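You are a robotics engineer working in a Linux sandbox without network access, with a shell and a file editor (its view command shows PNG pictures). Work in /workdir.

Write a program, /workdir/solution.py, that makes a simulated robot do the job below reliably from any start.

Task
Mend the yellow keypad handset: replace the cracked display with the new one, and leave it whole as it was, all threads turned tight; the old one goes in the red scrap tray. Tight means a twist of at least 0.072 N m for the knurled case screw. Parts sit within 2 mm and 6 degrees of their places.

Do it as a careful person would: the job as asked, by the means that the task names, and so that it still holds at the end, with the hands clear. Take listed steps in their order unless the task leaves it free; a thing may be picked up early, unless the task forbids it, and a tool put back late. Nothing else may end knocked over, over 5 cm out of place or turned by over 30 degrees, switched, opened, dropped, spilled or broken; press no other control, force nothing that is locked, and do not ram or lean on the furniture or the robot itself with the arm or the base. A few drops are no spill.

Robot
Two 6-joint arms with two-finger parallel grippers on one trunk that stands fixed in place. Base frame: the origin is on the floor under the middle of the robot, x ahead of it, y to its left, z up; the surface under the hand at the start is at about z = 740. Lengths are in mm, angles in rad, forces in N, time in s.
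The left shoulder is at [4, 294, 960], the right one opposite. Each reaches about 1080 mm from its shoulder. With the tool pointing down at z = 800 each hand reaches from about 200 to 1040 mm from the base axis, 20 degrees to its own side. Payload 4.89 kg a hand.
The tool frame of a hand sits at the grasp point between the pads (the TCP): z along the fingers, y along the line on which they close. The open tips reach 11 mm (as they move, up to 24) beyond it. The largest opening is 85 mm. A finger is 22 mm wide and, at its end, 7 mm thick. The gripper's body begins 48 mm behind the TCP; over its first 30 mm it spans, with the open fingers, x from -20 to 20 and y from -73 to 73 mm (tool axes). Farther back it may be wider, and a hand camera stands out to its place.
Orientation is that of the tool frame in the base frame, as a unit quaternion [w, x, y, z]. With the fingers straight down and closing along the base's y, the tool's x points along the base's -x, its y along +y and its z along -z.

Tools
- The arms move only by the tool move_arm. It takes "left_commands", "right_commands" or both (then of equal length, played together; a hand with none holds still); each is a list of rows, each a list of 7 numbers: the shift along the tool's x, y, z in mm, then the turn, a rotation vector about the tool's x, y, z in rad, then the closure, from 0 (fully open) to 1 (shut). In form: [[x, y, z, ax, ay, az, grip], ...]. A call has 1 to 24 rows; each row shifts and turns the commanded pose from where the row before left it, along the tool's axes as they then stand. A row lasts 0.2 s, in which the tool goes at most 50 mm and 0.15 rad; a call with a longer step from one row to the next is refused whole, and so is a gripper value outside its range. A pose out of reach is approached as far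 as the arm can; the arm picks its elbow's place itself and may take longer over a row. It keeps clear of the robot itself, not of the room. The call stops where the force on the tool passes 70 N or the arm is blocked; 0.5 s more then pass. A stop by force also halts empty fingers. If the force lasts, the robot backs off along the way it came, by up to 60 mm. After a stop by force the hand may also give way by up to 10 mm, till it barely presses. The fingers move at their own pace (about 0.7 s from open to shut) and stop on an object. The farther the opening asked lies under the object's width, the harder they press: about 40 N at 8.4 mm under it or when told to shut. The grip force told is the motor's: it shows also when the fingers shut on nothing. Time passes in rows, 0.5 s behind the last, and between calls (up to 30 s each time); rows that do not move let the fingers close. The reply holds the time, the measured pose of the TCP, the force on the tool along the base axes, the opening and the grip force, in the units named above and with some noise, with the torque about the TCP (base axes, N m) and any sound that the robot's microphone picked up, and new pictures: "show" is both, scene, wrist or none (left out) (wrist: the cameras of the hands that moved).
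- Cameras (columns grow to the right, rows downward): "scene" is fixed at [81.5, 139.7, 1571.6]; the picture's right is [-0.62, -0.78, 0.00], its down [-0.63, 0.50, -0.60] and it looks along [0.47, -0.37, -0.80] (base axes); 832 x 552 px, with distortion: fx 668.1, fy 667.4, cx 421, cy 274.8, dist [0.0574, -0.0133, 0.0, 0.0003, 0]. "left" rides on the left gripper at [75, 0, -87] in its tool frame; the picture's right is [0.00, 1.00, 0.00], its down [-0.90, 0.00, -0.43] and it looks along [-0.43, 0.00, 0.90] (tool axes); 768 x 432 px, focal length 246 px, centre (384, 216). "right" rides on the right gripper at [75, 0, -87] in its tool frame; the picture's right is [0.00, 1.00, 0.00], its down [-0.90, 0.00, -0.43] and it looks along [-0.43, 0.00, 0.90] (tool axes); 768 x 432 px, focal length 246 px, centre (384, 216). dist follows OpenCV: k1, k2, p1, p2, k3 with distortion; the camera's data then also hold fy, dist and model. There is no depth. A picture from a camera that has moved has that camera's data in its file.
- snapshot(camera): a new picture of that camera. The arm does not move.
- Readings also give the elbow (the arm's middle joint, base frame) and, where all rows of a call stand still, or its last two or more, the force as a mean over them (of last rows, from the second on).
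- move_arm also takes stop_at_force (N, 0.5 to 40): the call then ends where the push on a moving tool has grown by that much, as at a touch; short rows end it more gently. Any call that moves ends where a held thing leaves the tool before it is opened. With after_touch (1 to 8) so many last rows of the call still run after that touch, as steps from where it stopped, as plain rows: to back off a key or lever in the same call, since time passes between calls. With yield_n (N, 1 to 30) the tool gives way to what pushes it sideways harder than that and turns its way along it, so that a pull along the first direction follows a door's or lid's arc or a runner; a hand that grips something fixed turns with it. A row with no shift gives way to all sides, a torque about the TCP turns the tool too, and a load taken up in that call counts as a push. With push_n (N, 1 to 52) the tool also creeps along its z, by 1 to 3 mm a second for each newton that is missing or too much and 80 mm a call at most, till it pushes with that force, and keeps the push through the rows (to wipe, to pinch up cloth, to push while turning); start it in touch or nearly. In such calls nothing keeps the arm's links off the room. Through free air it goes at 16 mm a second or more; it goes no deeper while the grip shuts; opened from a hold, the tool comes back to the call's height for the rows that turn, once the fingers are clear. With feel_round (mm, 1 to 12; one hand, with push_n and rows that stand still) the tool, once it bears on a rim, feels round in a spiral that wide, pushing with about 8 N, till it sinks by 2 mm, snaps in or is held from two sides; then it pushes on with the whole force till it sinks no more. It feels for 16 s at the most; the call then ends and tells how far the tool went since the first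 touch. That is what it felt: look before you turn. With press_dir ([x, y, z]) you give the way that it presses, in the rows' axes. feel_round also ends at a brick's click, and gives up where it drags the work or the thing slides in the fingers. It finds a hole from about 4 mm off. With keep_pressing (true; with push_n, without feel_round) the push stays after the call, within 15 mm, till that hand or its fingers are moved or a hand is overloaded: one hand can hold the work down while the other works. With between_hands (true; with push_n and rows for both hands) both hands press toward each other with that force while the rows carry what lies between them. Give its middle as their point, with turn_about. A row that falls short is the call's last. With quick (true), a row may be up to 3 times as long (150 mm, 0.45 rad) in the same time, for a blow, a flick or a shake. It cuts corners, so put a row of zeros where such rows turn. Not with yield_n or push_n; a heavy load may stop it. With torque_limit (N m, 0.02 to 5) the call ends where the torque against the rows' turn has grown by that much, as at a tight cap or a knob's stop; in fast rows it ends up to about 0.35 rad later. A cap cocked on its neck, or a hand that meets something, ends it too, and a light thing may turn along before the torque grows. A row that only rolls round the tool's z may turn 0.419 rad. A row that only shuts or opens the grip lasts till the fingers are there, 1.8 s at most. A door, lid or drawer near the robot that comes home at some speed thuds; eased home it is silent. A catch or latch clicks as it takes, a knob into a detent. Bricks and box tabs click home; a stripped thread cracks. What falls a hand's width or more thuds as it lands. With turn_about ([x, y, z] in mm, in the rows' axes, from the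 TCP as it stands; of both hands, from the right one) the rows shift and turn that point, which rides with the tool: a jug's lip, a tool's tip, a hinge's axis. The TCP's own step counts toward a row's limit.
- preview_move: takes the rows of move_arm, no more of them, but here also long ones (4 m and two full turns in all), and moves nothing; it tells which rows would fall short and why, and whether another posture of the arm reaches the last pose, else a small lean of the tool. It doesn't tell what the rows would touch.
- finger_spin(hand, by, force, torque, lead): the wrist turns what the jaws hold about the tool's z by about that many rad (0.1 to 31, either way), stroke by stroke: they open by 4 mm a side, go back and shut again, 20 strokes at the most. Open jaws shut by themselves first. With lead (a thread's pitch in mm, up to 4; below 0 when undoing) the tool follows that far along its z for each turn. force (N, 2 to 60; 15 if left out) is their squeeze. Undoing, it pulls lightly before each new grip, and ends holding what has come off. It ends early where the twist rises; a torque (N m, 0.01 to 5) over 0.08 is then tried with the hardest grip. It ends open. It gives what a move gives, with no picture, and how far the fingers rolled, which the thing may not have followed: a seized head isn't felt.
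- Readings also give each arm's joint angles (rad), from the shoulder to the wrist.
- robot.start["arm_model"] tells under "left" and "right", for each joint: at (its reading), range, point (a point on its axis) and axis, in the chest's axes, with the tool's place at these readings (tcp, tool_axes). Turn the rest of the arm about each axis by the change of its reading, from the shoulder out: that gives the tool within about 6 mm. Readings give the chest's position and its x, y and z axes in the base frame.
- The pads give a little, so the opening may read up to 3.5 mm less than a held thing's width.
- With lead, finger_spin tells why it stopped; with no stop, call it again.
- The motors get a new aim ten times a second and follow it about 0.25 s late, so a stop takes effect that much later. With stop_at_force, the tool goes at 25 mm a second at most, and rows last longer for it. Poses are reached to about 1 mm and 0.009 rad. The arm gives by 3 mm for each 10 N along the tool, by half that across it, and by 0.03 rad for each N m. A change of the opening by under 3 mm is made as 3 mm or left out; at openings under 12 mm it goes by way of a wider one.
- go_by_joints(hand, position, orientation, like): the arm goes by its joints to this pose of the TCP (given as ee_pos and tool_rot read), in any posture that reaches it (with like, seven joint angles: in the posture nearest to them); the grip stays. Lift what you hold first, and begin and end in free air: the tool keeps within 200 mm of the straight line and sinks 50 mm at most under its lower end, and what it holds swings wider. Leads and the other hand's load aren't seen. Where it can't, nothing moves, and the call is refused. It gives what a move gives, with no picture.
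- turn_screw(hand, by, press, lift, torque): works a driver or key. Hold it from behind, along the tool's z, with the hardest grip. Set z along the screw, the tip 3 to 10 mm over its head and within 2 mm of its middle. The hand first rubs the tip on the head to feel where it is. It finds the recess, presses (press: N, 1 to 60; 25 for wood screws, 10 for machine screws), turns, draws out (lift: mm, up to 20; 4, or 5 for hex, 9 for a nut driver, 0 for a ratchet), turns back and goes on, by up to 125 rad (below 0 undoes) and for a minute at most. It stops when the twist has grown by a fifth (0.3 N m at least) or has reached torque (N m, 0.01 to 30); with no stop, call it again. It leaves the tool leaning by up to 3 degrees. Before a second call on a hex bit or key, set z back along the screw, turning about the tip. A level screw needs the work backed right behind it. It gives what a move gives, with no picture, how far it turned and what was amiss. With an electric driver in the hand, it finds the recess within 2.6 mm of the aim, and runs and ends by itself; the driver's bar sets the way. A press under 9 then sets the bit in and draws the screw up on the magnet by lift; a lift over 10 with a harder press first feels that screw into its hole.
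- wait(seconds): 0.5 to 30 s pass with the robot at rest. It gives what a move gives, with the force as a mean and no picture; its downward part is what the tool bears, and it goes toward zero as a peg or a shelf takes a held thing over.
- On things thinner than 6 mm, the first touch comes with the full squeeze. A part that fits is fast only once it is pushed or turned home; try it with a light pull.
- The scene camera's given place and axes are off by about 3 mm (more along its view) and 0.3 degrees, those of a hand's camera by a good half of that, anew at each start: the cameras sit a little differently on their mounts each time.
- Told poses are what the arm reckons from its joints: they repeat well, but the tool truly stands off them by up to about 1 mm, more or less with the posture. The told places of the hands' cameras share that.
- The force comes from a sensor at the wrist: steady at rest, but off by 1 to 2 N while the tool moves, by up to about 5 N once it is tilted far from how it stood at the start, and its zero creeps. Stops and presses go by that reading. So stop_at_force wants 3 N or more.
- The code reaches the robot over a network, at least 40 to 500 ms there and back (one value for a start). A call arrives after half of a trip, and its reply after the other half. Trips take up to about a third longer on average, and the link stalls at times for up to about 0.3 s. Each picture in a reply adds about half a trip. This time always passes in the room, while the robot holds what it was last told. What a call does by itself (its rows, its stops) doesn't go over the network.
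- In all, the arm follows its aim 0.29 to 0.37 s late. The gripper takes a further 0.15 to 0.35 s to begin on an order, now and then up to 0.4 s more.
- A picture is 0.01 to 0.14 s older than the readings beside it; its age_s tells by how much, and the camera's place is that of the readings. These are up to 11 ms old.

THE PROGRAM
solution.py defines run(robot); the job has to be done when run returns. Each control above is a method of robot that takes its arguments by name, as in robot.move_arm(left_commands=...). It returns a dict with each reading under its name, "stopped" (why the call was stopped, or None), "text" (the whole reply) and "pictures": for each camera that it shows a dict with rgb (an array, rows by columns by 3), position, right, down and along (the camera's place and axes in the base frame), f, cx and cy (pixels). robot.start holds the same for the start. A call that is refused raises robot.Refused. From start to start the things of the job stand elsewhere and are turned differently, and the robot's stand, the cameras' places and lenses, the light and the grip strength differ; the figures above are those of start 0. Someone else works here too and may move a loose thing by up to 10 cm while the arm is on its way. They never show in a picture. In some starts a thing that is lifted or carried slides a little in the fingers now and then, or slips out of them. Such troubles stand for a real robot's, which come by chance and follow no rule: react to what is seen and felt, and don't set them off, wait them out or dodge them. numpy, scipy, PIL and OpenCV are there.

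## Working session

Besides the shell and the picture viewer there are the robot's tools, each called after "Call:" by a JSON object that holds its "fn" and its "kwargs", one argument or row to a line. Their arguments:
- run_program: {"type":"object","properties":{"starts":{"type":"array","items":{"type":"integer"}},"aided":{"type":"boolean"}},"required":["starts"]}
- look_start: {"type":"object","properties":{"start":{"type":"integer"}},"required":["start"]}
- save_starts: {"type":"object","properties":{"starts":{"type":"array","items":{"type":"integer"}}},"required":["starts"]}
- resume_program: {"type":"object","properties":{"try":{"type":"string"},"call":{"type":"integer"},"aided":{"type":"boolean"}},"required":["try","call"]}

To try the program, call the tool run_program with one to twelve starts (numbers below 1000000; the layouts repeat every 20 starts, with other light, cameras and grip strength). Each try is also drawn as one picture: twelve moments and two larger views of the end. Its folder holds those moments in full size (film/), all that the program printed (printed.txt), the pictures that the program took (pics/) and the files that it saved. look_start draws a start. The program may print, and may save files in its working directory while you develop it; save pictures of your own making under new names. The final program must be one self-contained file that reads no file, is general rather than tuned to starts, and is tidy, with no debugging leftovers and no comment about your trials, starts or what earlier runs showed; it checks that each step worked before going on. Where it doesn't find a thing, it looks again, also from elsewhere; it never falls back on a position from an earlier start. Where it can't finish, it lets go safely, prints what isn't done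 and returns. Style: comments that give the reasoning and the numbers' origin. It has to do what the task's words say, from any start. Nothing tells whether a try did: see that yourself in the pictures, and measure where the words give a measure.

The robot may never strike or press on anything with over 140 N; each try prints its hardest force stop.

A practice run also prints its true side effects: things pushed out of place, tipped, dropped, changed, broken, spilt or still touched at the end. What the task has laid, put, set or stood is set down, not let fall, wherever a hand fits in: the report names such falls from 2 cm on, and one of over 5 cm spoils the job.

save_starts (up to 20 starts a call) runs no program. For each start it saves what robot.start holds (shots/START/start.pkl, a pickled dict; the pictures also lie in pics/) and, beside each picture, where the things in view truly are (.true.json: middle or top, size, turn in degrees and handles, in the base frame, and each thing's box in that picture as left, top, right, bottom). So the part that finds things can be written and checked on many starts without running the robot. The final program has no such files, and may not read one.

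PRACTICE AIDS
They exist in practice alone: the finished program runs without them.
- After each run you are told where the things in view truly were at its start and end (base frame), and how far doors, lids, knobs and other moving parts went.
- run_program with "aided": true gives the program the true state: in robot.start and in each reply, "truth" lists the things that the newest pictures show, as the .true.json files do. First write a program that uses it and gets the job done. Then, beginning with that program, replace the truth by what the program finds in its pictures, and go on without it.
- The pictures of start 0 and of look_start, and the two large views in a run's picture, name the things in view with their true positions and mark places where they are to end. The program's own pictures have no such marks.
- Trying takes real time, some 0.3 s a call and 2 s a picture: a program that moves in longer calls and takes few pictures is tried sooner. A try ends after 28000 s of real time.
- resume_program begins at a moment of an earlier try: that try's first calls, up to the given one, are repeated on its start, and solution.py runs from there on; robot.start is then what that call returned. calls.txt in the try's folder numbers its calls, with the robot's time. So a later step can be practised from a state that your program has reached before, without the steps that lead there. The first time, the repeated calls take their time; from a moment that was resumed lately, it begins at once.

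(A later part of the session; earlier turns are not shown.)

```bash
cd /workdir; cat src/job.py
```

```text
from vision import *
from models import *
from hand import *

# --------------------------------------------------------------------------- the job

TIGHT = 0.092                 # N m: the 0.072 asked for, plus twice the scatter of a mean of four readings
LOOK = 50.0                   # TCP above the handset's body: the fingertips pass 7 mm over the screw heads
RIB = 2.0                     # height of the ribs that hold the parts in their seats
STROKE_GAP = 22.0             # opening in which the fingers turn freely round a screw head
THREAD = 2.8                  # a screw that its thread has just taken stands this much higher than a tight one
ACROSS = flat(0, 0, 0, -np.pi / 2)   # turned so, the fingers hide least of the handset from the camera

# Ribs cover half of a seated display's sides, except for a gap of 9 mm at its upper end. Leaning by
# 20 degrees, the fingers (22 mm wide) get one corner down into that gap and stay clear of the ribs.
CORNER_GRIP = pose((20.2, 0, 0.5), (0, np.radians(20), 0)) @ pose((-11, 0, finger_reach(44)))


class Thing:
    """Something that is known by its edges; `at` is the pose in which it was last seen."""

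    def __init__(self, name, edges, period=2 * np.pi, proof=0.6):
        self.name, self.edges = name, edges
        self.period = period          # the turn after which it looks the same
        self.proof = proof            # share of its edges that must fit at a new place; more for plain shapes
        self.at = None
        self.twin = None              # another thing that looks like it


class Part(Thing):
    """A thing that is carried, always by its two long sides."""

    def __init__(self, name, edges, width, seat, tips, stand=(0, 0, 5), grip_x=0.0, hover=4.0, carry=17.0,
                 **looks):
        super().__init__(name, edges, **looks)
        self.width = width
        self.seat = flat(*seat)       # its place in the handset's frame
        self.stand = flat(*stand)     # its place on the spares board
        self.tips = tips              # the fingertips' height above its underside
        self.grip = flat(grip_x, 0, tips + finger_reach(width))   # the hand's pose in its frame
        self.hover = hover            # from this height on it may meet something on its way into the seat
        self.carry = carry            # height above the handset's body: clear of all, yet under 5 cm from the bench
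        self.held = None              # its pose in the hand's frame, while it is held


class Job:
    def __init__(self, robot):
        self.robot = robot
        self.hand = Hand(robot, 'right')
        self.handset = Thing('handset', np.vstack([COVER_EDGES, CRADLE_EDGES, shifted(KEYPAD_EDGES, (-28, 0, 5))]))
        self.board = Thing('spares board', BOARD_EDGES)
        self.block = Thing('screw block', BLOCK_EDGES, np.pi, proof=0.8)
        self.tray = Thing('scrap tray', TRAY_EDGES, np.pi, proof=0.5)
        # The fingers ride off a part unless they cover 2.5 mm of its side, so thin ones are taken low.
        # Cover and retainer are shells: their rims hang 10 and 4 mm below the tops of their stands.
        self.cover = Part('cover', COVER_EDGES, 58, (0, 0, 0), 3.0, stand=(55, 50, 9), hover=13.0)
        self.retainer = Part('retainer', RETAINER_EDGES, 50, (0, 0, 0), 1.8, stand=(73, -50, 12), grip_x=-5.0,
                             hover=7.0)
        self.keypad = Part('keypad', KEYPAD_EDGES, 42, (-28, 0, 5), 1.4)
        self.earpiece = Part('earpiece', EARPIECE_EDGES, 22, (47, 0, 5), 0.8, period=np.pi)
        self.old = Part('cracked display', DISPLAY_EDGES, 44, (20, 0, 0), 0.8)
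        self.new = Part('new display', DISPLAY_EDGES, 44, (20, 0, 0), 0.8, stand=(-100, -60, 12))
        self.screws = [Part(f'{end} screw', SCREW_EDGES, 14, (x, 0, COVER_TOP), 1.4, carry=25.0, period=0, proof=0.8)
                       for end, x in zip(('lower', 'upper'), SCREW_X)]
        for one, other in ((self.old, self.new), self.screws):
            one.twin, other.twin = other, one
        self.bench = BENCH
        self.carried = None

    # ----------------------------------------------------------------------- finding things

    def above(self, T, height=LOOK):
        return at_height(levelled(T), self.bench + BODY_TOP + height)

    def surfaces(self, part):
        """Where the part can lie: poses of the surfaces and their half sizes, the upper ones first."""
        return [(raised(self.handset.at, part.seat[2, 3]), (68, 29)),
                (raised(self.block.at, 12), (17, 38)),
                (raised(self.tray.at, 4), (55, 65)),
                (self.board.at @ part.stand, (20, 15)),
                (raised(self.board.at, 5), (145, 100)),
                (flat(0, 0, self.bench), (np.inf, np.inf))]

    def support(self, part, T):
        """The height at which the part would lie at that place."""
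        return next(top[2, 3] for top, half in self.surfaces(part) if np.all(np.abs((inv(top) @ T)[:2, 3]) < half))

    def recognise(self, view, thing, reach, near=None):
        """Looks for the thing within reach of its last place, and notes where it is."""
        if thing.twin:
            view.hide(thing.edges, thing.twin.at)
        near, is_part = levelled(thing.at if near is None else near), isinstance(thing, Part)
        heights = [near[2, 3]]
        if is_part:
            near = at_height(near, self.support(thing, near))
            heights = sorted({top[2, 3] for top, _ in self.surfaces(thing)}, key=lambda z: abs(z - near[2, 3]))
        best, T = -1.0, near

        def try_pose(guess, spread=LEVEL, doubt=0.0):
            nonlocal best, T
            fitted, share = view.fit(thing.edges, guess, spread)
            # A pose in which nothing is known to bear the part has to fit clearly better.
            if is_part and (abs(fitted[2, 3] - self.support(thing, fitted)) > 0.7 or tilt_of(fitted) > 0.02):
                doubt += 0.15
            if share - doubt > best:
                best, T = share - doubt, fitted

        try_pose(near)
        for z in heights:
            if best < 0.85:
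                try_pose(view.find(thing.edges, at_height(near, z), reach, thing.period), doubt=0.1 * (best > 0.55))
        if best < 0.8 and is_part and thing.period:
            try_pose(T, LOOSE, 0.05)
        if thing.period > np.pi:
            # The outlines are nearly symmetric, so only the finer edges tell the ends apart.
            try_pose(T @ flat(0, 0, 0, np.pi), doubt=0.03)
        # Of a thing at a new place, more has to show before it is believed.
        share, sight = (0.5, 0.25) if apart(T, near) < 5 else (thing.proof, 0.45)
        if best < share or view.in_sight(thing.edges, T) < sight:
            return False
        thing.at = T if is_part else at_height(levelled(T), near[2, 3])
        return True

    def hunt(self, thing):
        """Looks for a thing that is not at its place from three sides, then from higher up if the hand is empty."""
        x, y = thing.at[:2, 3]
        for height, reach in [(LOOK, 130)] if self.carried else [(100, 130), (220, 260)]:
            for yaw in (0, np.pi / 2, -np.pi / 2):
                self.hand.to(self.above(flat(x, y, 0, yaw), height)).arrive()
                if self.recognise(self.look(), thing, reach):
                    return
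        raise Unfinished(f'the {thing.name} is not to be found')

    def look(self):
        view = self.hand.look()
        if self.carried:
            view.hide(self.carried.edges, self.hand.at @ self.carried.held)
        return view

    def locate(self, thing):
        """Ends with the hand over the thing and its pose measured from there, where errors matter least."""
        for _ in range(4):
            before = thing.at
            self.hand.to(self.above(self.hand.aim, max(LOOK, self.hand.aim[2, 3] - self.bench - BODY_TOP)))
            self.hand.to(self.above(before)).arrive()
            view = self.look()
            if not self.recognise(view, thing, 40):
                self.hunt(thing)
            elif apart(before, thing.at) < 8 and abs(wrap(yaw_of(before) - yaw_of(thing.at))) < 0.2:
                return view
        raise Unfinished(f'the {thing.name} is seen at another place each time')

    def survey(self, things, height, middle):
        """Finds things that stand at that height, from far above the middle and then from round it."""
        wanted = list(things)
        for dx, dy, yaw in ((0, 0, 0), (-100, -120, 0), (-50, 150, 0), (0, 0, np.pi / 2)):
            x, y = middle[0] + dx, middle[1] + dy
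            self.hand.jaws(85).to(flat(x, y, BENCH + 320, yaw), 45).arrive()
            view = self.look()
            for thing in (self.handset, *things):
                if thing in wanted and self.recognise(view, thing, 300, flat(x, y, height)):
                    wanted.remove(thing)
                if thing not in wanted:
                    view.hide(thing.edges, thing.at)
            if not wanted:
                return
        raise Unfinished('not found: ' + ', '.join(thing.name for thing in wanted))

    def gauge(self):
        """Finds the camera's true place on the hand and the handset's true pose."""
        hand, handset = self.hand, self.handset
        views = []
        for yaw in (np.pi / 2, -np.pi / 2, 0):
            hand.to(self.above(flat(*handset.at[:3, 3], yaw)), 45).arrive()
            views.append(self.look())
        edges = np.vstack([COVER_EDGES, CRADLE_EDGES])
        _, T, share = calibrate(views, edges, handset.at, 2.0)
        if share < 0.6:
            raise Mishap('the views of the handset do not agree')
        # Pictures from above cannot tell a high camera from a low bench; a touch on a screw head can.
        top = self.feel_height(T @ self.screws[0].seat @ flat(0, 0, SCREW_HEAD))
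        self.bench = top - SCREW_HEAD - COVER_TOP - BODY_TOP
        hand.mount, T, _ = calibrate(views, edges, at_height(levelled(T), self.bench + BODY_TOP), 0.01)
        # Which end is which is settled now, and the opened handset would not show it.
        handset.at, handset.edges, handset.period = levelled(T), COVER_EDGES, np.pi
        for part in (self.cover, self.retainer, self.keypad, self.earpiece, self.old, *self.screws):
            part.at = handset.at @ part.seat

    def feel_height(self, spot):
        """Touches the spot with shut fingers and returns its height."""
        hand, reach = self.hand, finger_reach(0)
        hand.jaws(0).to(self.above(spot)).to(raised(levelled(spot), reach + 5)).arrive()
        if not hand.lower(11):
            raise Unfinished('the fingers feel nothing where a screw head should be')
        hand.press()
        height = hand.at[2, 3] - reach
        hand.to(self.above(hand.aim))
        return height

    def refresh(self, view, fixture):
        """Measures a fixture anew if enough of it shows. False if it is neither at its place nor near it."""
        return view.in_sight(fixture.edges, fixture.at) < 0.3 or self.recognise(view, fixture, 130)

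    # ----------------------------------------------------------------------- carrying parts

    def holds(self, part):
        """The pads give, so the opening reads up to 3.5 mm under the width; empty fingers close further."""
        return abs(self.hand.opening - part.width + 1) < 3

    def pick(self, part):
        """Finds and takes the part, and queues a short lift."""
        hand = self.hand
        hand.jaws(part.width + 11)
        self.locate(part)
        between_ribs = part in (self.old, self.new) and apart(part.at, self.handset.at @ part.seat) < 10
        grip = CORNER_GRIP if between_ribs else part.grip
        goal = part.at @ grip
        hand.align(at_height(goal, max(hand.aim[2, 3], goal[2, 3] + 8))).to(raised(goal, 8)).go()
        depth = 8
        for _ in range(4):
            if hand.lower(depth, 2.7):
                raise Mishap(f'the fingers met something beside the {part.name}')
            miss = hand.at[2, 3] - goal[2, 3]
            if abs(miss) < 0.4:
                break
            # Steps under 1 mm are ignored by the arm, so it lands anew.
            hand.by(2)
            depth = 2 + miss / 2
        # 8.4 mm under the width gives the full grip.
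        hand.jaws(part.width - 8.5).go()
        if not self.holds(part):
            raise Mishap(f'the fingers missed the {part.name}')
        # The pads have squared the part and centred it between them.
        x, _, z = (inv(hand.at) @ part.at)[:3, 3]
        self.carried, part.held = part, pose((x, 0, z), -twist(grip)[3:])
        hand.by(6, 3)

    def in_hand(self, view, part):
        """Measures how the part lies in the fingers: it can slide and pitch, but the pads fix the rest."""
        if not self.holds(part):
            raise Mishap(f'the {part.name} slipped out')
        # A screw's outline looks the same at any pitch, and is too small to tell its height.
        now, spread = self.hand.at @ part.held, IN_PADS if part.period else UPRIGHT
        T, share = view.fit(part.edges, now, spread)
        if share < 0.7:
            for dx in (-8, -4, 0, 4, 8):
                for pitch in (-0.16, -0.08, 0, 0.08, 0.16) if part.period else (0,):
                    other, more = view.fit(part.edges, now @ pose((dx, 0, 0), (0, pitch, 0)), spread)
                    if more > share + 0.1:
                        T, share = other, more
        if share > 0.3:
            x, y, z, _, pitch, yaw = twist(inv(now) @ T)
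            # A pitch under 0.012 rad is within the scatter of the fit.
            part.held = part.held @ pose((x, y, z), (0, pitch if abs(pitch) > 0.012 else 0, yaw))

    def bring(self, part, base, spot):
        """Carries the part over a spot on a fixture and measures both. Returns the hand's goal there."""
        hand = self.hand
        hand.to(at_height(hand.aim @ part.held, self.bench + BODY_TOP + part.carry) @ inv(part.held), 12)
        for _ in range(4):
            before = base.at
            hand.to(self.above(before @ spot, part.carry) @ inv(part.held), 25).arrive()
            view = hand.look()
            self.in_hand(view, part)
            view.hide(part.edges, hand.at @ part.held)
            if not self.refresh(view, base):
                self.hunt(base)
            if apart(before, base.at) < 5:
                return base.at @ spot @ inv(part.held)
        raise Unfinished(f'the {base.name} is seen at another place each time')

    def put(self, part, base, spot):
        hand = self.hand
        for _ in range(4):
            goal = self.bring(part, base, spot)
            hand.align(at_height(goal, hand.aim[2, 3])).to(raised(goal, part.hover), 12).go()
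            hand.lower(part.hover + 3)
            hand.press()
            log('   put', part.name, twist(inv(goal) @ hand.at))
            # Higher than this it rests on something. Low fingers stop on the ribs, with the part between them.
            if hand.at[2, 3] - goal[2, 3] < (1.0 + max(RIB - part.tips, 0) if base is self.handset else 2.5):
< truncated lines 282-319 >
...')
                self.set_down()
                continue
            if self.sits(part, base, spot):
                return
            print(f'{part.name}: it does not sit right yet')
        raise Unfinished(f'the {part.name} would not go to its place')

    def reseat(self, part):
        """Checks a part that should be in its seat already, and puts it there if it is not."""
        part.at = self.handset.at @ part.seat
        if not self.sits(part, self.handset, part.seat):
            self.move(part, self.handset, part.seat)

    # ----------------------------------------------------------------------- screws

    def over_hole(self, screw, tips):
        """The hand's pose on the screw's axis, with the fingertips that far above the cover."""
        z = self.handset.at[2, 3] + COVER_TOP + tips + finger_reach(screw.width)
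        return flat(*screw.at[:2, 3], z, yaw_of(self.hand.aim))

    def visit(self, screw):
        """Goes over the screw's hole in the handset and measures where that is."""
        for _ in range(4):
            screw.at = self.handset.at @ screw.seat
            self.hand.jaws(STROKE_GAP).to(self.above(screw.at @ ACROSS)).arrive()
            view, before = self.look(), screw.at
            if not self.refresh(view, self.handset):
                self.hunt(self.handset)
            screw.at = self.handset.at @ screw.seat
            if apart(screw.at, before) < 5:
                return view
        raise Unfinished('the handset is seen at another place each time')

    def stands(self, screw, height):
        """Looks whether the screw stands upright in its hole, that far above its seat, and notes its axis."""
        T, share = self.visit(screw).fit(HEAD_EDGES, raised(screw.at, height), UPRIGHT)
        log('   stands', twist(inv(screw.at) @ T)[:3], share)
        if share < 0.55 or apart(T, screw.at) > 1.5:
            return False
        screw.at = T
        return True

    def unscrew(self, screw):
        """Turns the screw out in strokes of nearly a full turn, and ends holding it."""
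        hand = self.hand
        self.visit(screw)
        hand.roll(WRIST_LIMIT - hand.wrist).to(self.over_hole(screw, 1.3), 5).rest(3).go()
        zero = hand.force[2]
        for stroke in range(1, 11):
            hand.jaws(0).roll(-WRIST_LIMIT - hand.wrist).go()
            if not self.holds(screw):
                raise Unfinished(f'the fingers do not find the {screw.name}')
            # The thread is 3 mm long at 0.5 mm a turn. While it holds, a pull lifts the handset's 2 N.
            if stroke >= 6:
                hand.by(4, 2).rest(3).go()
                if hand.force[2] - zero > -1.1:
                    self.carried, screw.held = screw, inv(screw.grip)
                    return
                hand.by(-4, 2)
            # The fingers follow the head up, so that it can be set down on its underside later.
            hand.jaws(STROKE_GAP).to(self.over_hole(screw, min(1.3 + 0.55 * stroke, 4.5)))
            hand.roll(WRIST_LIMIT - hand.wrist).go()
        raise Unfinished(f'the {screw.name} does not come out')

    def dab(self, goal, clearance):
        """Comes down on the goal from that far above it, till it touches. Returns the hand's height there."""
        hand = self.hand
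        hand.to(at_height(hand.aim, max(hand.aim[2, 3], goal[2, 3] + clearance)))
        hand.to(raised(goal, clearance), 6).go()
        hand.lower(clearance + SCREW_SHANK + 2)
        hand.press()
        return hand.at[2, 3]

    def enter_block(self, screw, spot):
        """Puts the held screw's tip into the block's hole at the spot."""
        block, gripped = self.block, screw.held
        self.bring(screw, block, spot)
        # A picture cannot tell a slide downward from one sideways; a touch beside the hole can.
        on_hole = raised(block.at @ spot, SCREW_SHANK)
        surface = self.dab(on_hole @ flat(0, 7, 0) @ inv(gripped), 5)
        seen, screw.held = screw.held, at_height(gripped, on_hole[2, 3] - surface)
        log('   enter', twist(gripped)[:3], twist(seen)[:3], twist(screw.held)[:3])
        if apart(seen, gripped) > 1.4 or abs(screw.held[2, 3] - gripped[2, 3]) > 1.4:
            self.bring(screw, block, spot)
        # The hole takes a tip that is 0.5 mm off. A screw that has tipped in the pads points along them.
        along = [(sign * dx, 0) for dx in (1.6, 2.4, 3.2) for sign in (1, -1)]
        for dx, dy in [(0, 0), (0.8, 0), (-0.8, 0), (0, 0.8), (0, -0.8), *along]:
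            goal = at_height(block.at @ spot @ flat(dx, dy, 0) @ inv(screw.held), surface)
            if self.dab(goal, 3) < surface - 1.5:
                return
        raise Mishap(f'the {screw.name} does not find its hole')

    def park(self, screw):
        """Stands the held screw in its hole in the block."""
        spot = flat(0, 20 * np.sign(screw.seat[0, 3]), 12)
        for _ in range(3):
            try:
                self.enter_block(screw, spot)
                break
            except Mishap as mishap:
                print(f'{screw.name}: {mishap}')
                if not self.holds(screw):
                    break
        self.let_go()
        screw.at = self.block.at @ spot
        self.hand.to(self.above(screw.at)).arrive()
        if not self.recognise(self.look(), screw, 10) or apart(screw.at, self.block.at @ spot) > 2.5:
            raise Unfinished(f'the {screw.name} is not in the block')

    def take_screw(self, screw):
        """Grips the screw crosswise first, which centres it between the pads in both directions."""
        hand = self.hand
        hand.jaws(STROKE_GAP)
        # The block is loose, and takes the screws along if it is moved.
        in_block = inv(self.block.at) @ screw.at
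        self.locate(self.block)
        screw.at = self.block.at @ in_block
        self.locate(screw)
        goal = levelled(screw.at) @ screw.grip
        hand.to(raised(goal, 8)).roll(np.pi / 2).go()
        if hand.lower(8, 2.7):
            raise Mishap(f'the fingers met something beside the {screw.name}')
        hand.jaws(0).jaws(STROKE_GAP).roll(-np.pi / 2).jaws(0).go()
        if not self.holds(screw):
            raise Mishap(f'the fingers missed the {screw.name}')
        self.carried, screw.held = screw, flat(0, 0, screw.at[2, 3] - hand.at[2, 3])
        hand.by(8, 4)

    def insert(self, screw):
        """Lets the held screw slide from the pads into its hole, with its tip right over the hole's mouth.

        If it were still gripped when the thread takes it, it would jerk the light handset into line,
        and the loose parts inside would jump their ribs.
        """
        goal = self.bring(screw, self.handset, raised(screw.seat, SCREW_SHANK + 0.3) @ ACROSS)
        log('   insert', twist(screw.held)[:3])
        if np.hypot(*screw.held[:2, 3]) > 0.9:
            raise Mishap(f'the {screw.name} has slid in the fingers')
        self.hand.settle(goal)
        self.let_go()

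    def set_upright(self, screw):
        """Closes the fingers crosswise on a screw that leans in its hole."""
        hand = self.hand
        hand.jaws(32).to(self.over_hole(screw, 12)).go()
        if not hand.lower(10.5):
            for _ in range(3):
                hand.jaws(screw.width - 1).jaws(32).roll(-np.pi / 2)
        hand.to(self.above(hand.aim), 10)

    def tighten(self, screw, slack):
        """Turns the screw in till it is tight, the first slack rad of that in long strokes."""
        hand = self.hand
        idle, twists = [], []
        turned = twisted = 0.0
        while turned < slack + 19 and twisted < TIGHT:
            if not idle or hand.wrist > WRIST_LIMIT - 0.3:
                hand.jaws(STROKE_GAP).roll(-WRIST_LIMIT - hand.wrist).to(self.over_hole(screw, 2.5), 5).rest().go()
                idle.append(hand.torque)
                # The fingers go down 1.2 mm, more than a stroke takes, so they never pull on the thread.
                hand.jaws(0).by(-1.2)
            # Near the end the twist is read after each short turn, at once, as it fades when the fingers
            # rest. They slip at 0.12 N m, which spares the thread.
            step = min(max(slack - turned, 0.35), WRIST_LIMIT - hand.wrist)
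            hand.roll(step).go()
            turned += step
            if not self.holds(screw):
                raise Unfinished(f'the fingers lost the {screw.name}')
            twists.append(hand.torque)
            twisted = np.sum(twists[-4:]) / 4 - np.mean(idle)
        hand.jaws(STROKE_GAP).to(self.above(hand.aim), 10)
        print(f'{screw.name}: twist {twisted:.3f} N m after {turned:.1f} rad')
        if twisted < TIGHT:
            raise Unfinished(f'the {screw.name} does not get tight')

    def fasten(self, screw):
        for _ in range(4):
            try:
                self.take_screw(screw)
                self.insert(screw)
                break
            except Mishap as mishap:
                print(f'{screw.name}: {mishap}')
                if self.carried and self.holds(screw):
                    self.park(screw)
                else:
                    self.let_go()
        else:
            raise Unfinished(f'the {screw.name} would not go into its hole')
        for _ in range(3):
            if self.stands(screw, THREAD):
                # The head seats after 30 rad or more.
                return self.tighten(screw, 29)
            print(f'{screw.name}: it does not stand in its hole')
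            self.set_upright(screw)
        raise Unfinished(f'the {screw.name} is not in its hole')

    def is_home(self, screw):
        """Feels whether the head is as low as it was before the repair."""
        head = self.handset.at @ screw.seat @ flat(0, 0, SCREW_HEAD) @ ACROSS
        proud = self.feel_height(head) - head[2, 3]
        print(f'{screw.name}: head {proud:+.1f} mm against before')
        return proud < 1.0

    def lies_right(self):
        """Looks down into the closed handset: is the cover flat, and the display still between its ribs?"""
        hand, handset = self.hand, self.handset
        # This puts the camera over the window's upper end, from where it sees under the lower edge.
        hand.to(self.above(handset.at @ flat(48, -70, 0) @ ACROSS)).arrive()
        view = self.look()
        T, share = view.fit(COVER_EDGES, handset.at, SEATED)

        def orange(ys):
            strips = [[(x, y, 4) for y in ys] for x in np.arange(1.0, 4.1, 0.5)]
            return np.mean(view.sample(view.rgb, view.project(apply(T, strips))) @ ORANGE, 1)

        # A seated display's tab is hidden by the retainer; it shows once the display is 1 mm out.
        tab = orange(np.arange(-7, 8)) - orange([-15, -14, -13, -12, 12, 13, 14, 15])
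        log('   lies', twist(inv(handset.at) @ T)[:3], twist(T)[3:] * 1000, share, tab)
        return tilt_of(T) < 0.012 and tab.max() < 0.05

    # ----------------------------------------------------------------------- the steps

    def find_handset(self):
        Hand(self.robot, 'left').to(flat(450, 300, 1060)).arrive()
        for _ in range(3):
            self.survey([self.handset], BENCH + BODY_TOP, (600, -240))   # the middle of the right hand's reach
            try:
                return self.gauge()
            except Mishap as mishap:
                print(f'handset: {mishap}')
        raise Unfinished('the handset cannot be measured')

    def find_fixtures(self):
        # The camera looks forward, so the hand stays a little short of the handset.
        self.survey([self.board, self.block, self.tray], self.bench, self.handset.at[:2, 3] - (70, 0))
        self.new.at = self.board.at @ self.new.stand

    def take_out_screws(self, screws=None):
        for screw in screws or self.screws:
            self.unscrew(screw)
            self.park(screw)

    def open_case(self):
        self.move(self.cover, self.board, self.cover.stand)
        self.handset.edges = SHELL_EDGES
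        self.move(self.retainer, self.board, self.retainer.stand)
        self.handset.edges = BODY_EDGES

    def scrap_old_display(self):
        self.move(self.old, self.tray, flat(0, 0, 4))

    def fit_new_display(self):
        self.new.at = self.board.at @ self.new.stand
        self.move(self.new, self.handset, self.new.seat)

    def fit_retainer(self):
        self.handset.edges = SHELL_EDGES
        self.move(self.retainer, self.handset, self.retainer.seat)
        # Keypad and earpiece have ridden on the retainer.
        self.reseat(self.keypad)
        self.reseat(self.earpiece)

    def fit_cover(self):
        self.move(self.cover, self.handset, self.cover.seat)
        self.handset.edges = COVER_EDGES

    def fasten_screws(self):
        reworked = count = 0
        while count < len(self.screws):
            screw, count = self.screws[count], count + 1
            self.fasten(screw)
            if not (self.is_home(screw) and self.lies_right()):
                if reworked == 2:
                    raise Unfinished('the handset does not close as it did before')
                self.rework(self.screws[:count])
                reworked, count = reworked + 1, 0
        # The second screw may have drawn the cover down a little further under the first.
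        self.stands(self.screws[0], 0)
        self.tighten(self.screws[0], 0)

    def rework(self, screws):
        """Opens the handset again and puts everything in it back into its seat."""
        print('something is out of its seat: the handset is opened again')
        self.take_out_screws(screws)
        self.open_case()
        self.reseat(self.new)
        self.fit_retainer()
        self.fit_cover()

    def steps(self):
        return [('find and measure the handset', self.find_handset),
                ('find spares board, screw block and scrap tray', self.find_fixtures),
                ('take out the case screws', self.take_out_screws),
                ('lift off cover and retainer', self.open_case),
                ('put the cracked display in the scrap tray', self.scrap_old_display),
                ('fit the new display', self.fit_new_display),
                ('put back retainer, keypad and earpiece', self.fit_retainer),
                ('put back the cover', self.fit_cover),
                ('turn the case screws tight', self.fasten_screws)]

    def withdraw(self):
        """Sets down whatever is still held, and takes the hand up and clear."""
        hand = self.hand
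        hand.go()
        self.set_down()
        hand.to(at_height(hand.aim, max(hand.aim[2, 3], self.bench + 200))).arrive()


def run(robot):
    job = Job(robot)
    steps, troubles = job.steps(), (Unfinished, Mishap, robot.Refused)
    try:
        while steps:
            steps[0][1]()
            print('done:', steps.pop(0)[0])
    except troubles as trouble:
        print(f'stopped: {trouble}. Not done: ' + '; '.join(name for name, _ in steps))
    try:
        job.withdraw()
    except troubles as trouble:
        print(f'the hand could not be taken clear: {trouble}')
```

```bash
cd /workdir; sed -n 270,335p src/job.py; cat src/hand.py src/models.py src/lost.py
```

```text
        raise Unfinished(f'the {base.name} is seen at another place each time')

    def put(self, part, base, spot):
        hand = self.hand
        for _ in range(4):
            goal = self.bring(part, base, spot)
            hand.align(at_height(goal, hand.aim[2, 3])).to(raised(goal, part.hover), 12).go()
            hand.lower(part.hover + 3)
            hand.press()
            log('   put', part.name, twist(inv(goal) @ hand.at))
            # Higher than this it rests on something. Low fingers stop on the ribs, with the part between them.
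            if hand.at[2, 3] - goal[2, 3] < (1.0 + max(RIB - part.tips, 0) if base is self.handset else 2.5):
                break
        self.let_go()

    def let_go(self):
        """Opens the fingers and queues the way up. The part is then to be looked for under them."""
        hand, part = self.hand, self.carried
        if part:
            part.at, self.carried = levelled(hand.at @ part.held), None
        hand.jaws(hand.opening + 11).to(at_height(hand.aim, max(hand.aim[2, 3], self.bench + BODY_TOP + LOOK)), 15)

    def set_down(self):
        """Frees the hand after a mishap, without letting fall what it may still hold."""
        hand, part = self.hand, self.carried
        if part and self.holds(part):
            hand.lower((hand.at @ part.held)[2, 3] - self.bench + 3, 2.5)
        self.let_go()

    def sits(self, part, base, spot):
        """Looks whether the part lies at its spot: flat in its seat, or well on its stand."""
        part.at = base.at @ spot if apart(part.at, base.at @ spot) < 3 else part.at
        view = self.locate(part)
        if base is not self.handset:
            return apart(part.at, base.at @ spot) < 12 and tilt_of(part.at) < 0.1
        T, _ = view.fit(part.edges, part.at, SEATED)
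        view.hide(part.edges, T)
        self.refresh(view, base)
        off = twist(inv(base.at @ spot) @ T)
        log('   sits', part.name, off[:3], off[3:] * 1000)
        return np.hypot(*off[:2]) < 1.2 and off[2] < 1.2 and tilt_of(T) < 0.03 and abs(off[5]) < 0.03

    def move(self, part, base, spot):
        """Takes the part from where it is to the spot, and again if it slips or does not sit right."""
        for _ in range(5):
            try:
                self.pick(part)
                self.put(part, base, spot)
            except Mishap as mishap:
                print(f'{part.name}: {mishap}')
                self.set_down()
                continue
            if self.sits(part, base, spot):
                return
            print(f'{part.name}: it does not sit right yet')
        raise Unfinished(f'the {part.name} would not go to its place')

    def reseat(self, part):
        """Checks a part that should be in its seat already, and puts it there if it is not."""
        part.at = self.handset.at @ part.seat
        if not self.sits(part, self.handset, part.seat):
            self.move(part, self.handset, part.seat)

    # ----------------------------------------------------------------------- screws

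    def over_hole(self, screw, tips):
from vision import *

# --------------------------------------------------------------------------- the arm

FLIP = np.diag([-1.0, 1, -1, 1])
WRIST_LIMIT = 2.95            # the last joint's range is 3.05 either way


class Mishap(Exception):
    """A move went wrong, for instance because a part slipped out. The step can be tried again."""


class Unfinished(Exception):
    """The job cannot go on; the message says why."""


class Hand:
    """One arm. Its poses are upright: flat(x, y, z, 0) has the fingers down and the camera toward the robot.

    Moves are first queued as rows and then sent together by go(), as every call costs time.
    """

    def __init__(self, robot, side):
        self.robot, self.side = robot, side
        self.mount = None             # the camera's, once it is measured
        self.rows = []
        self._read(robot.start)
        self.aim = self.at.copy()
        self.closure = float(np.clip(1 - self.opening / 85, 0, 1))

    def _read(self, reply):
        def told(name):
            return reply[f'{self.side}_{name}']
        w, x, y, z = told('tool_rot')
        self.at = pose(told('ee_pos'), Rotation.from_quat([x, y, z, w]).as_rotvec()) @ FLIP
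        self.opening = told('width')
        self.force = np.array(reply.get(f'{self.side}_mean force', told('force')))
        self.torque = told('ft_torque')[2]
        self.wrist = told('joint angles')[6]

    def _row(self, shift=(0, 0, 0), turn=(0, 0, 0)):
        """Queues one row in the upright axes, rounded as the arm will round it."""
        shift, turn = np.round(shift, 1), np.round(turn, 3)
        self.aim = self.aim @ pose(shift, turn)
        self.wrist -= turn[2]
        self.rows.append([*map(float, FLIP[:3, :3] @ shift), *map(float, FLIP[:3, :3] @ turn), self.closure])

    def rest(self, rows=1):
        for _ in range(rows):
            self._row()
        return self

    def jaws(self, opening):
        self.closure = float(np.clip(1 - opening / 85, 0, 1))
        return self.rest()

    def roll(self, angle):
        """Rolls about the fingers' axis; above 0 is clockwise from above, the way a screw goes in."""
        count = int(np.ceil(abs(angle) / 0.417))
        for step in np.diff(np.round(np.linspace(0, angle, count + 1), 3)):
            self._row(turn=(0, 0, -step))
        return self

    def to(self, goal, step=35.0):
        """Goes straight to the goal, after rolling the way round that the wrist allows."""
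        roll = -wrap(yaw_of(goal) - yaw_of(self.aim))
        if abs(self.wrist + roll) > WRIST_LIMIT + 0.05:
            roll -= np.sign(roll) * 2 * np.pi
        if abs(roll) > 0.3:
            self.roll(roll)
        start = self.aim
        change = twist(inv(start) @ goal)
        count = int(max(1, np.ceil(np.linalg.norm(change[:3]) / step), np.ceil(np.linalg.norm(change[3:]) / 0.12)))
        for share in np.arange(1, count + 1) / count:
            row = twist(inv(self.aim) @ start @ pose(share * change[:3], share * change[3:]))
            self._row(row[:3], row[3:])
        return self

    def by(self, dz, step=35.0):
        return self.to(raised(self.aim, dz), step)

    def align(self, goal):
        """Goes to a goal close by. The arm ignores turns under 0.009 rad, so it swings wider and back."""
        return self.to(goal @ flat(0, 0, 0, 0.022)).to(goal)

    def go(self, **options):
        """Sends the queued rows. Returns whether a guarded move ended at a touch."""
        rows, self.rows = self.rows, []
        for first in range(0, len(rows), 24):
            reply = self.robot.move_arm(**{f'{self.side}_commands': rows[first:first + 24]}, show='none', **options)
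            self._read(reply)
            why = reply['stopped']
            if why and 'stop_at_force' in options and 'as was asked' in why:
                self.aim = at_height(self.aim, self.at[2, 3])
                return True
            if why or 'out of reach' in reply['text']:
                self.aim = self.at.copy()
                # Where the arm has run into something, another attempt would only do so again.
                raise (Mishap if not why or 'left the tool' in why else Unfinished)(why or 'a pose is out of reach')
        return False

    def arrive(self):
        """Ends a move in free air, and learns from it how the arm's landings lie off their aims."""
        turned = any(np.linalg.norm(row[3:6]) > 0.015 for row in self.rows)
        self.rest().go()
        miss = twist(inv(self.aim) @ self.at)
        if np.linalg.norm(miss[:3]) > 5:
            self.aim = self.at.copy()
            raise Mishap('the arm fell short of its goal')
        # Each landing scatters by 0.25 mm on its own, so only a part of the miss is taken over.
        self.aim = self.aim @ pose(0.3 * miss[:3], 0.3 * turned * miss[3:])

    def settle(self, goal):
        """Lands the fingertips within 0.35 mm of the goal, seen from above.

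        The joints move in steps, which leave the tool up to 1 mm off. A lean too slight to matter
        makes them round differently, so leans along a spiral are tried till one lands well.
        """
        tips = flat(0, 0, -finger_reach(self.opening))
        for k in range(12):
            lean = 0.0015 * np.sqrt(k) * np.array([np.cos(2.4 * k), np.sin(2.4 * k), 0])
            self.to(goal @ flat(0, 0, 3, 0.022)).to(goal @ tips @ pose(turn=lean) @ inv(tips)).arrive()
            if apart(self.at @ tips, goal @ tips) < 0.35 + 0.05 * max(k - 5, 0):
                return

    def lower(self, depth, step=1.5):
        """Goes down by the depth or till it touches; slowly, as a stop takes 0.3 s to act."""
        return self.by(-depth, step).go(stop_at_force=3.5)

    def press(self, depth=1.2):
        """Leans on what it touches; the arm gives like a spring of 3.3 N a millimetre."""
        self.to(at_height(self.aim, self.at[2, 3] - depth)).rest(2).go()

    def look(self):
        picture = self.robot.snapshot(camera=self.side)['pictures'][self.side]
        return View(picture, self.at @ FLIP, self.opening, self.mount)
from vision import *

# --------------------------------------------------------------------------- the things of the job
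# Sizes are in mm, measured in close-up pictures. A part's frame has its origin in the middle of its
# underside, and x runs from the keypad's end of the handset to the earpiece's end. The handset's own
# frame lies in the top face of its black body, where display, retainer and cover all rest.

BENCH = 740.0                 # from the robot's description; a touch on the handset refines it
BODY_TOP = 22.0               # above the bench
COVER_TOP = 11.5
SCREW_X = (-61.0, 61.0)
SCREW_HEAD = 7.1              # height of the knurled head; a screw's origin lies under it
SCREW_SHANK = 6.0
SCREW_WIDTH = 13.6

CRADLE_EDGES = np.vstack([outline((0, 0, -13.9), (171.9, 93.9), -ORANGE, 6.3, spacing=4)]
                         + [disc((x, y, -12.9), 6, PALE, spacing=2) for x in (-79, 79) for y in (-40, 40)])
COVER_EDGES = np.vstack([outline((0, 0, COVER_TOP), (136.1, 58.1), YELLOW, 7.4, wall=COVER_TOP, spacing=3),
                         outline((21, 0, COVER_TOP), (39.7, 37.7), YELLOW, hole=True, spacing=3),
                         outline((-28, 0, COVER_TOP), (40.4, 39.2), YELLOW, hole=True, spacing=3)])
BOSS_EDGES = np.vstack([disc((x, 0, 10), size, colour, hole=hole, spacing=1.2) for x in SCREW_X
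                        for size, colour, hole in ((10.2, YELLOW, False), (3.9, LIGHT, True))])
SHELL_EDGES = np.vstack([outline((0, 0, 0), (136, 58.1), ORANGE, 7.4, wall=10, spacing=4), BOSS_EDGES])
BODY_EDGES = np.vstack([SHELL_EDGES, outline((0, 0, 0.2), (102, 46.1), GREEN, 2, spacing=3)])
RETAINER_EDGES = np.vstack([outline((0, 0, 5.2), (106.5, 50.2), ANY, 2, spacing=3),
                            outline((21, 0, 5.2), (39.8, 37.7), ANY, hole=True, spacing=3)])
KEYPAD_EDGES = np.vstack([outline((x, y, 7.2), (6.2, 10.9), LIGHT, spacing=4)
                          for x in (-16, -8, 0, 8) for y in (-13, 0, 13)]
                         + [outline((16, y, 7.2), (6.2, 10.9), colour, spacing=2)
                            for y, colour in ((-13, RED), (13, GREEN))])
EARPIECE_EDGES = np.vstack([outline((0, 0, 4), (8.6, 22.1), RED, 1, wall=4, spacing=1.5),
                            outline((0, 0, 4), (3, 15.2), RED, hole=True, spacing=1.5)])
TAB_EDGES = outline((-21.6, 0, 4), (2.7, 18.1), ORANGE, spacing=0.8)
DISPLAY_EDGES = np.vstack([outline((0, 0, 4), (45.8, 43.8), ANY, spacing=3), TAB_EDGES])
SCREW_EDGES = disc((0, 0, SCREW_HEAD), 13.5, ANY, wall=SCREW_HEAD, spacing=0.7)
# On the cover the head's side mirrors the yellow, so that its top shows better than its outline.
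HEAD_EDGES = np.vstack([SCREW_EDGES, disc((0, 0, SCREW_HEAD), 13.5, -YELLOW, spacing=0.7)])
BLOCK_EDGES = outline((0, 0, 12), (34.2, 76.2), WHITE, 3.5, spacing=3)
TRAY_EDGES = outline((0, 0, 22), (109.5, 129.7), RED, 10, wall=12, spacing=5)   # its wall tapers, so less of it shows
BOARD_EDGES = np.vstack([outline((0, 0, 5), (290, 200), GREEN, 9, spacing=8),
                         outline((55, 50, 19), (112, 30), LIGHT, spacing=5),
                         outline((73, -50, 16), (94, 32), LIGHT, spacing=5),
                         outline((-100, 50, 12), (28, 28), LIGHT, spacing=5),
                         outline((-30, -50, 12), (8, 18), LIGHT, spacing=5)])

# What stands in the fingers' way, as boxes: x and y of the middle, height of the top, length, width.
HANDSET_BOXES = [(0, 0, 0, 136, 58), (0, 0, -13.9, 172, 94), *[(x, 0, 10, 10, 10) for x in SCREW_X],
                 *[(x, 0, -3, 10, 72) for x in (-57, 57)], *[(0, y, -3, 150, 10) for y in (-17.5, 17.5)]]
BOARD_BOXES = [(0, 0, 5, 290, 200), (55, 50, 19, 112, 30), (73, -50, 16, 94, 32), (-100, 50, 12, 28, 28),
               (-30, -50, 12, 8, 18), (-100, -60, 12, 28, 28)]
BLOCK_BOXES = [(0, 0, 12, 34, 76)]
TRAY_BOXES = [(0, 0, 4, 110, 130), *[(x, 0, 22, 7, 130) for x in (-51.5, 51.5)],
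              *[(0, y, 22, 110, 7) for y in (-61.5, 61.5)]]
from vision import *
from models import *

# --------------------------------------------------------------------------- parts that have fallen

WAYS = np.array([(np.cos(t), np.sin(t)) for t in np.linspace(0, 2 * np.pi, 48, endpoint=False)])


def plate_poses(views, edges, near, reach):
    """Poses that a fallen flat part may have, each with the share of its edges that fit."""
    return [fit(views, edges, T, LEANING, (7, 4, 2.5, 1.5, 1.5))
            for view in views for T in view.find_leaning(edges, near, reach)]


def dark_spots(views, ground, near, reach):
    """Points just above the ground at which the views agree on a dark spot of a screw head's size, with scores."""
    axis = np.arange(-reach, reach, 1.0)
    grid = np.stack(np.broadcast_arrays(near[0, 3] + axis[:, None], near[1, 3] + axis, 0), -1)
    floor, spots = ground(grid), []
    # The head's middle lies 3.5 to 9.5 mm above what bears it.
    for z in np.arange(floor.min() + 4, floor.max() + 10, 4):
        slope = 0
        for view in views:
            pixels = view.project(grid + (0, 0, z))
            # Opening wipes out the bright shank and the glints.
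            light = cv2.morphologyEx(view.sample(view.rgb, pixels).max(2), cv2.MORPH_OPEN, np.ones((5, 5)))
            gx, gy = np.gradient(cv2.GaussianBlur(np.log(light + 0.1), (0, 0), 1.5))
            slope = slope + (gx + 1j * gy) * (view.sample(view.free, pixels) > 0.99) / (np.hypot(gx, gy) + 0.03)
        score = np.mean([(complex(x, -y) * np.roll(slope, (-round(7 * x), -round(7 * y)), (0, 1))).real
                         for x, y in WAYS[::3]], 0) * (np.abs(floor + 6.5 - z) < 5) / len(views)
        peaks = np.argwhere((score == cv2.dilate(score, np.ones((15, 15)))) & (score > 0.3))
        spots += [(grid[i, j] + (0, 0, z), score[i, j]) for i, j in peaks]
    return sorted(spots, key=lambda spot: -spot[1])[:10]


def dark_outline(view, centre):
    """The pixels at which the dark spot round that point ends."""
    size = SCREW_WIDTH / 2 * view.focal[0] / np.linalg.norm(view.camera[:3, 3] - centre)
    rays = view.project(centre) + WAYS[:, None] * np.arange(0.25 * size, 1.6 * size, 0.25)[:, None]
    light = view.sample(view.rgb, rays).max(2)
    # The first steep rise counts, not a brighter edge beyond it.
    rise = (light[:, 8:] - light[:, :-8]) / (np.maximum.accumulate(light, 1)[:, :-8] + 0.01)
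    edge = rays[np.arange(len(WAYS)), rise.argmax(1) + 4]
    return edge[view.sample(view.free, edge[None])[0] > 0.99]


def shank_sign(views, centre, axis):
    """How clearly a thin bright or dark line runs from the head along the axis."""
    ridges = []
    for view in views:
        side = np.cross(axis, view.camera[:3, 3] - centre)
        line = centre + np.outer(SCREW_HEAD / 2 + SCREW_SHANK * np.linspace(0.4, 0.9, 4), axis)
        lines = line + np.outer((-3, 0, 3), side / np.linalg.norm(side))[:, None]
        left, mid, right = view.sample(view.rgb, view.project(lines))
        ridges.append(np.abs(mid - np.clip(mid, np.minimum(left, right), np.maximum(left, right))).mean())
    return np.mean(ridges)


def screw_pose(views, centre):
    """The pose of a screw that lies anyhow, by its head's outlines, and the share of them that fit."""
    rims = np.vstack([np.c_[WAYS * SCREW_WIDTH / 2, np.full(len(WAYS), z)] for z in (-SCREW_HEAD / 2, SCREW_HEAD / 2)])

    def refine(start):
        outlines = [dark_outline(view, start[:3, 3]) for view in views]

        def misses(c):
            # How far each point lies outside the rims' hull, which is the most in any direction.
            T = start @ pose(c[:3], (c[3], c[4], 0))
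            return np.concatenate([np.max(points @ WAYS.T - np.max(view.project(apply(T, rims)) @ WAYS.T, 0), 1)
                                   for view, points in zip(views, outlines)])

        c = np.zeros(5)
        for reach in (4, 2):
            c = robust_solve(misses, c, (3, 3, 3, 0.5, 0.5), reach)
        return start @ pose(c[:3], (c[3], c[4], 0)), np.sum(np.maximum(1 - np.abs(misses(c)) / 2, 0)) / len(WAYS) / len(views)

    turns = [(0, 0), *(0.8 * WAYS[::8]), *(1.57 * WAYS[:24:6])]
    T, _ = max((refine(pose(centre, (*turn, 0))) for turn in turns), key=lambda result: result[1])
    T, share = refine(T)
    centre, axis = T[:3, 3], T[:3, 2]
    # A shank that points down may be hidden, so that is assumed unless it shows at the other end.
    if shank_sign(views, centre, axis) > shank_sign(views, centre, -axis) + 0.04 * axis[2]:
        T = T @ pose(turn=(np.pi, 0, 0))
    return T @ flat(0, 0, -SCREW_HEAD / 2), share
```

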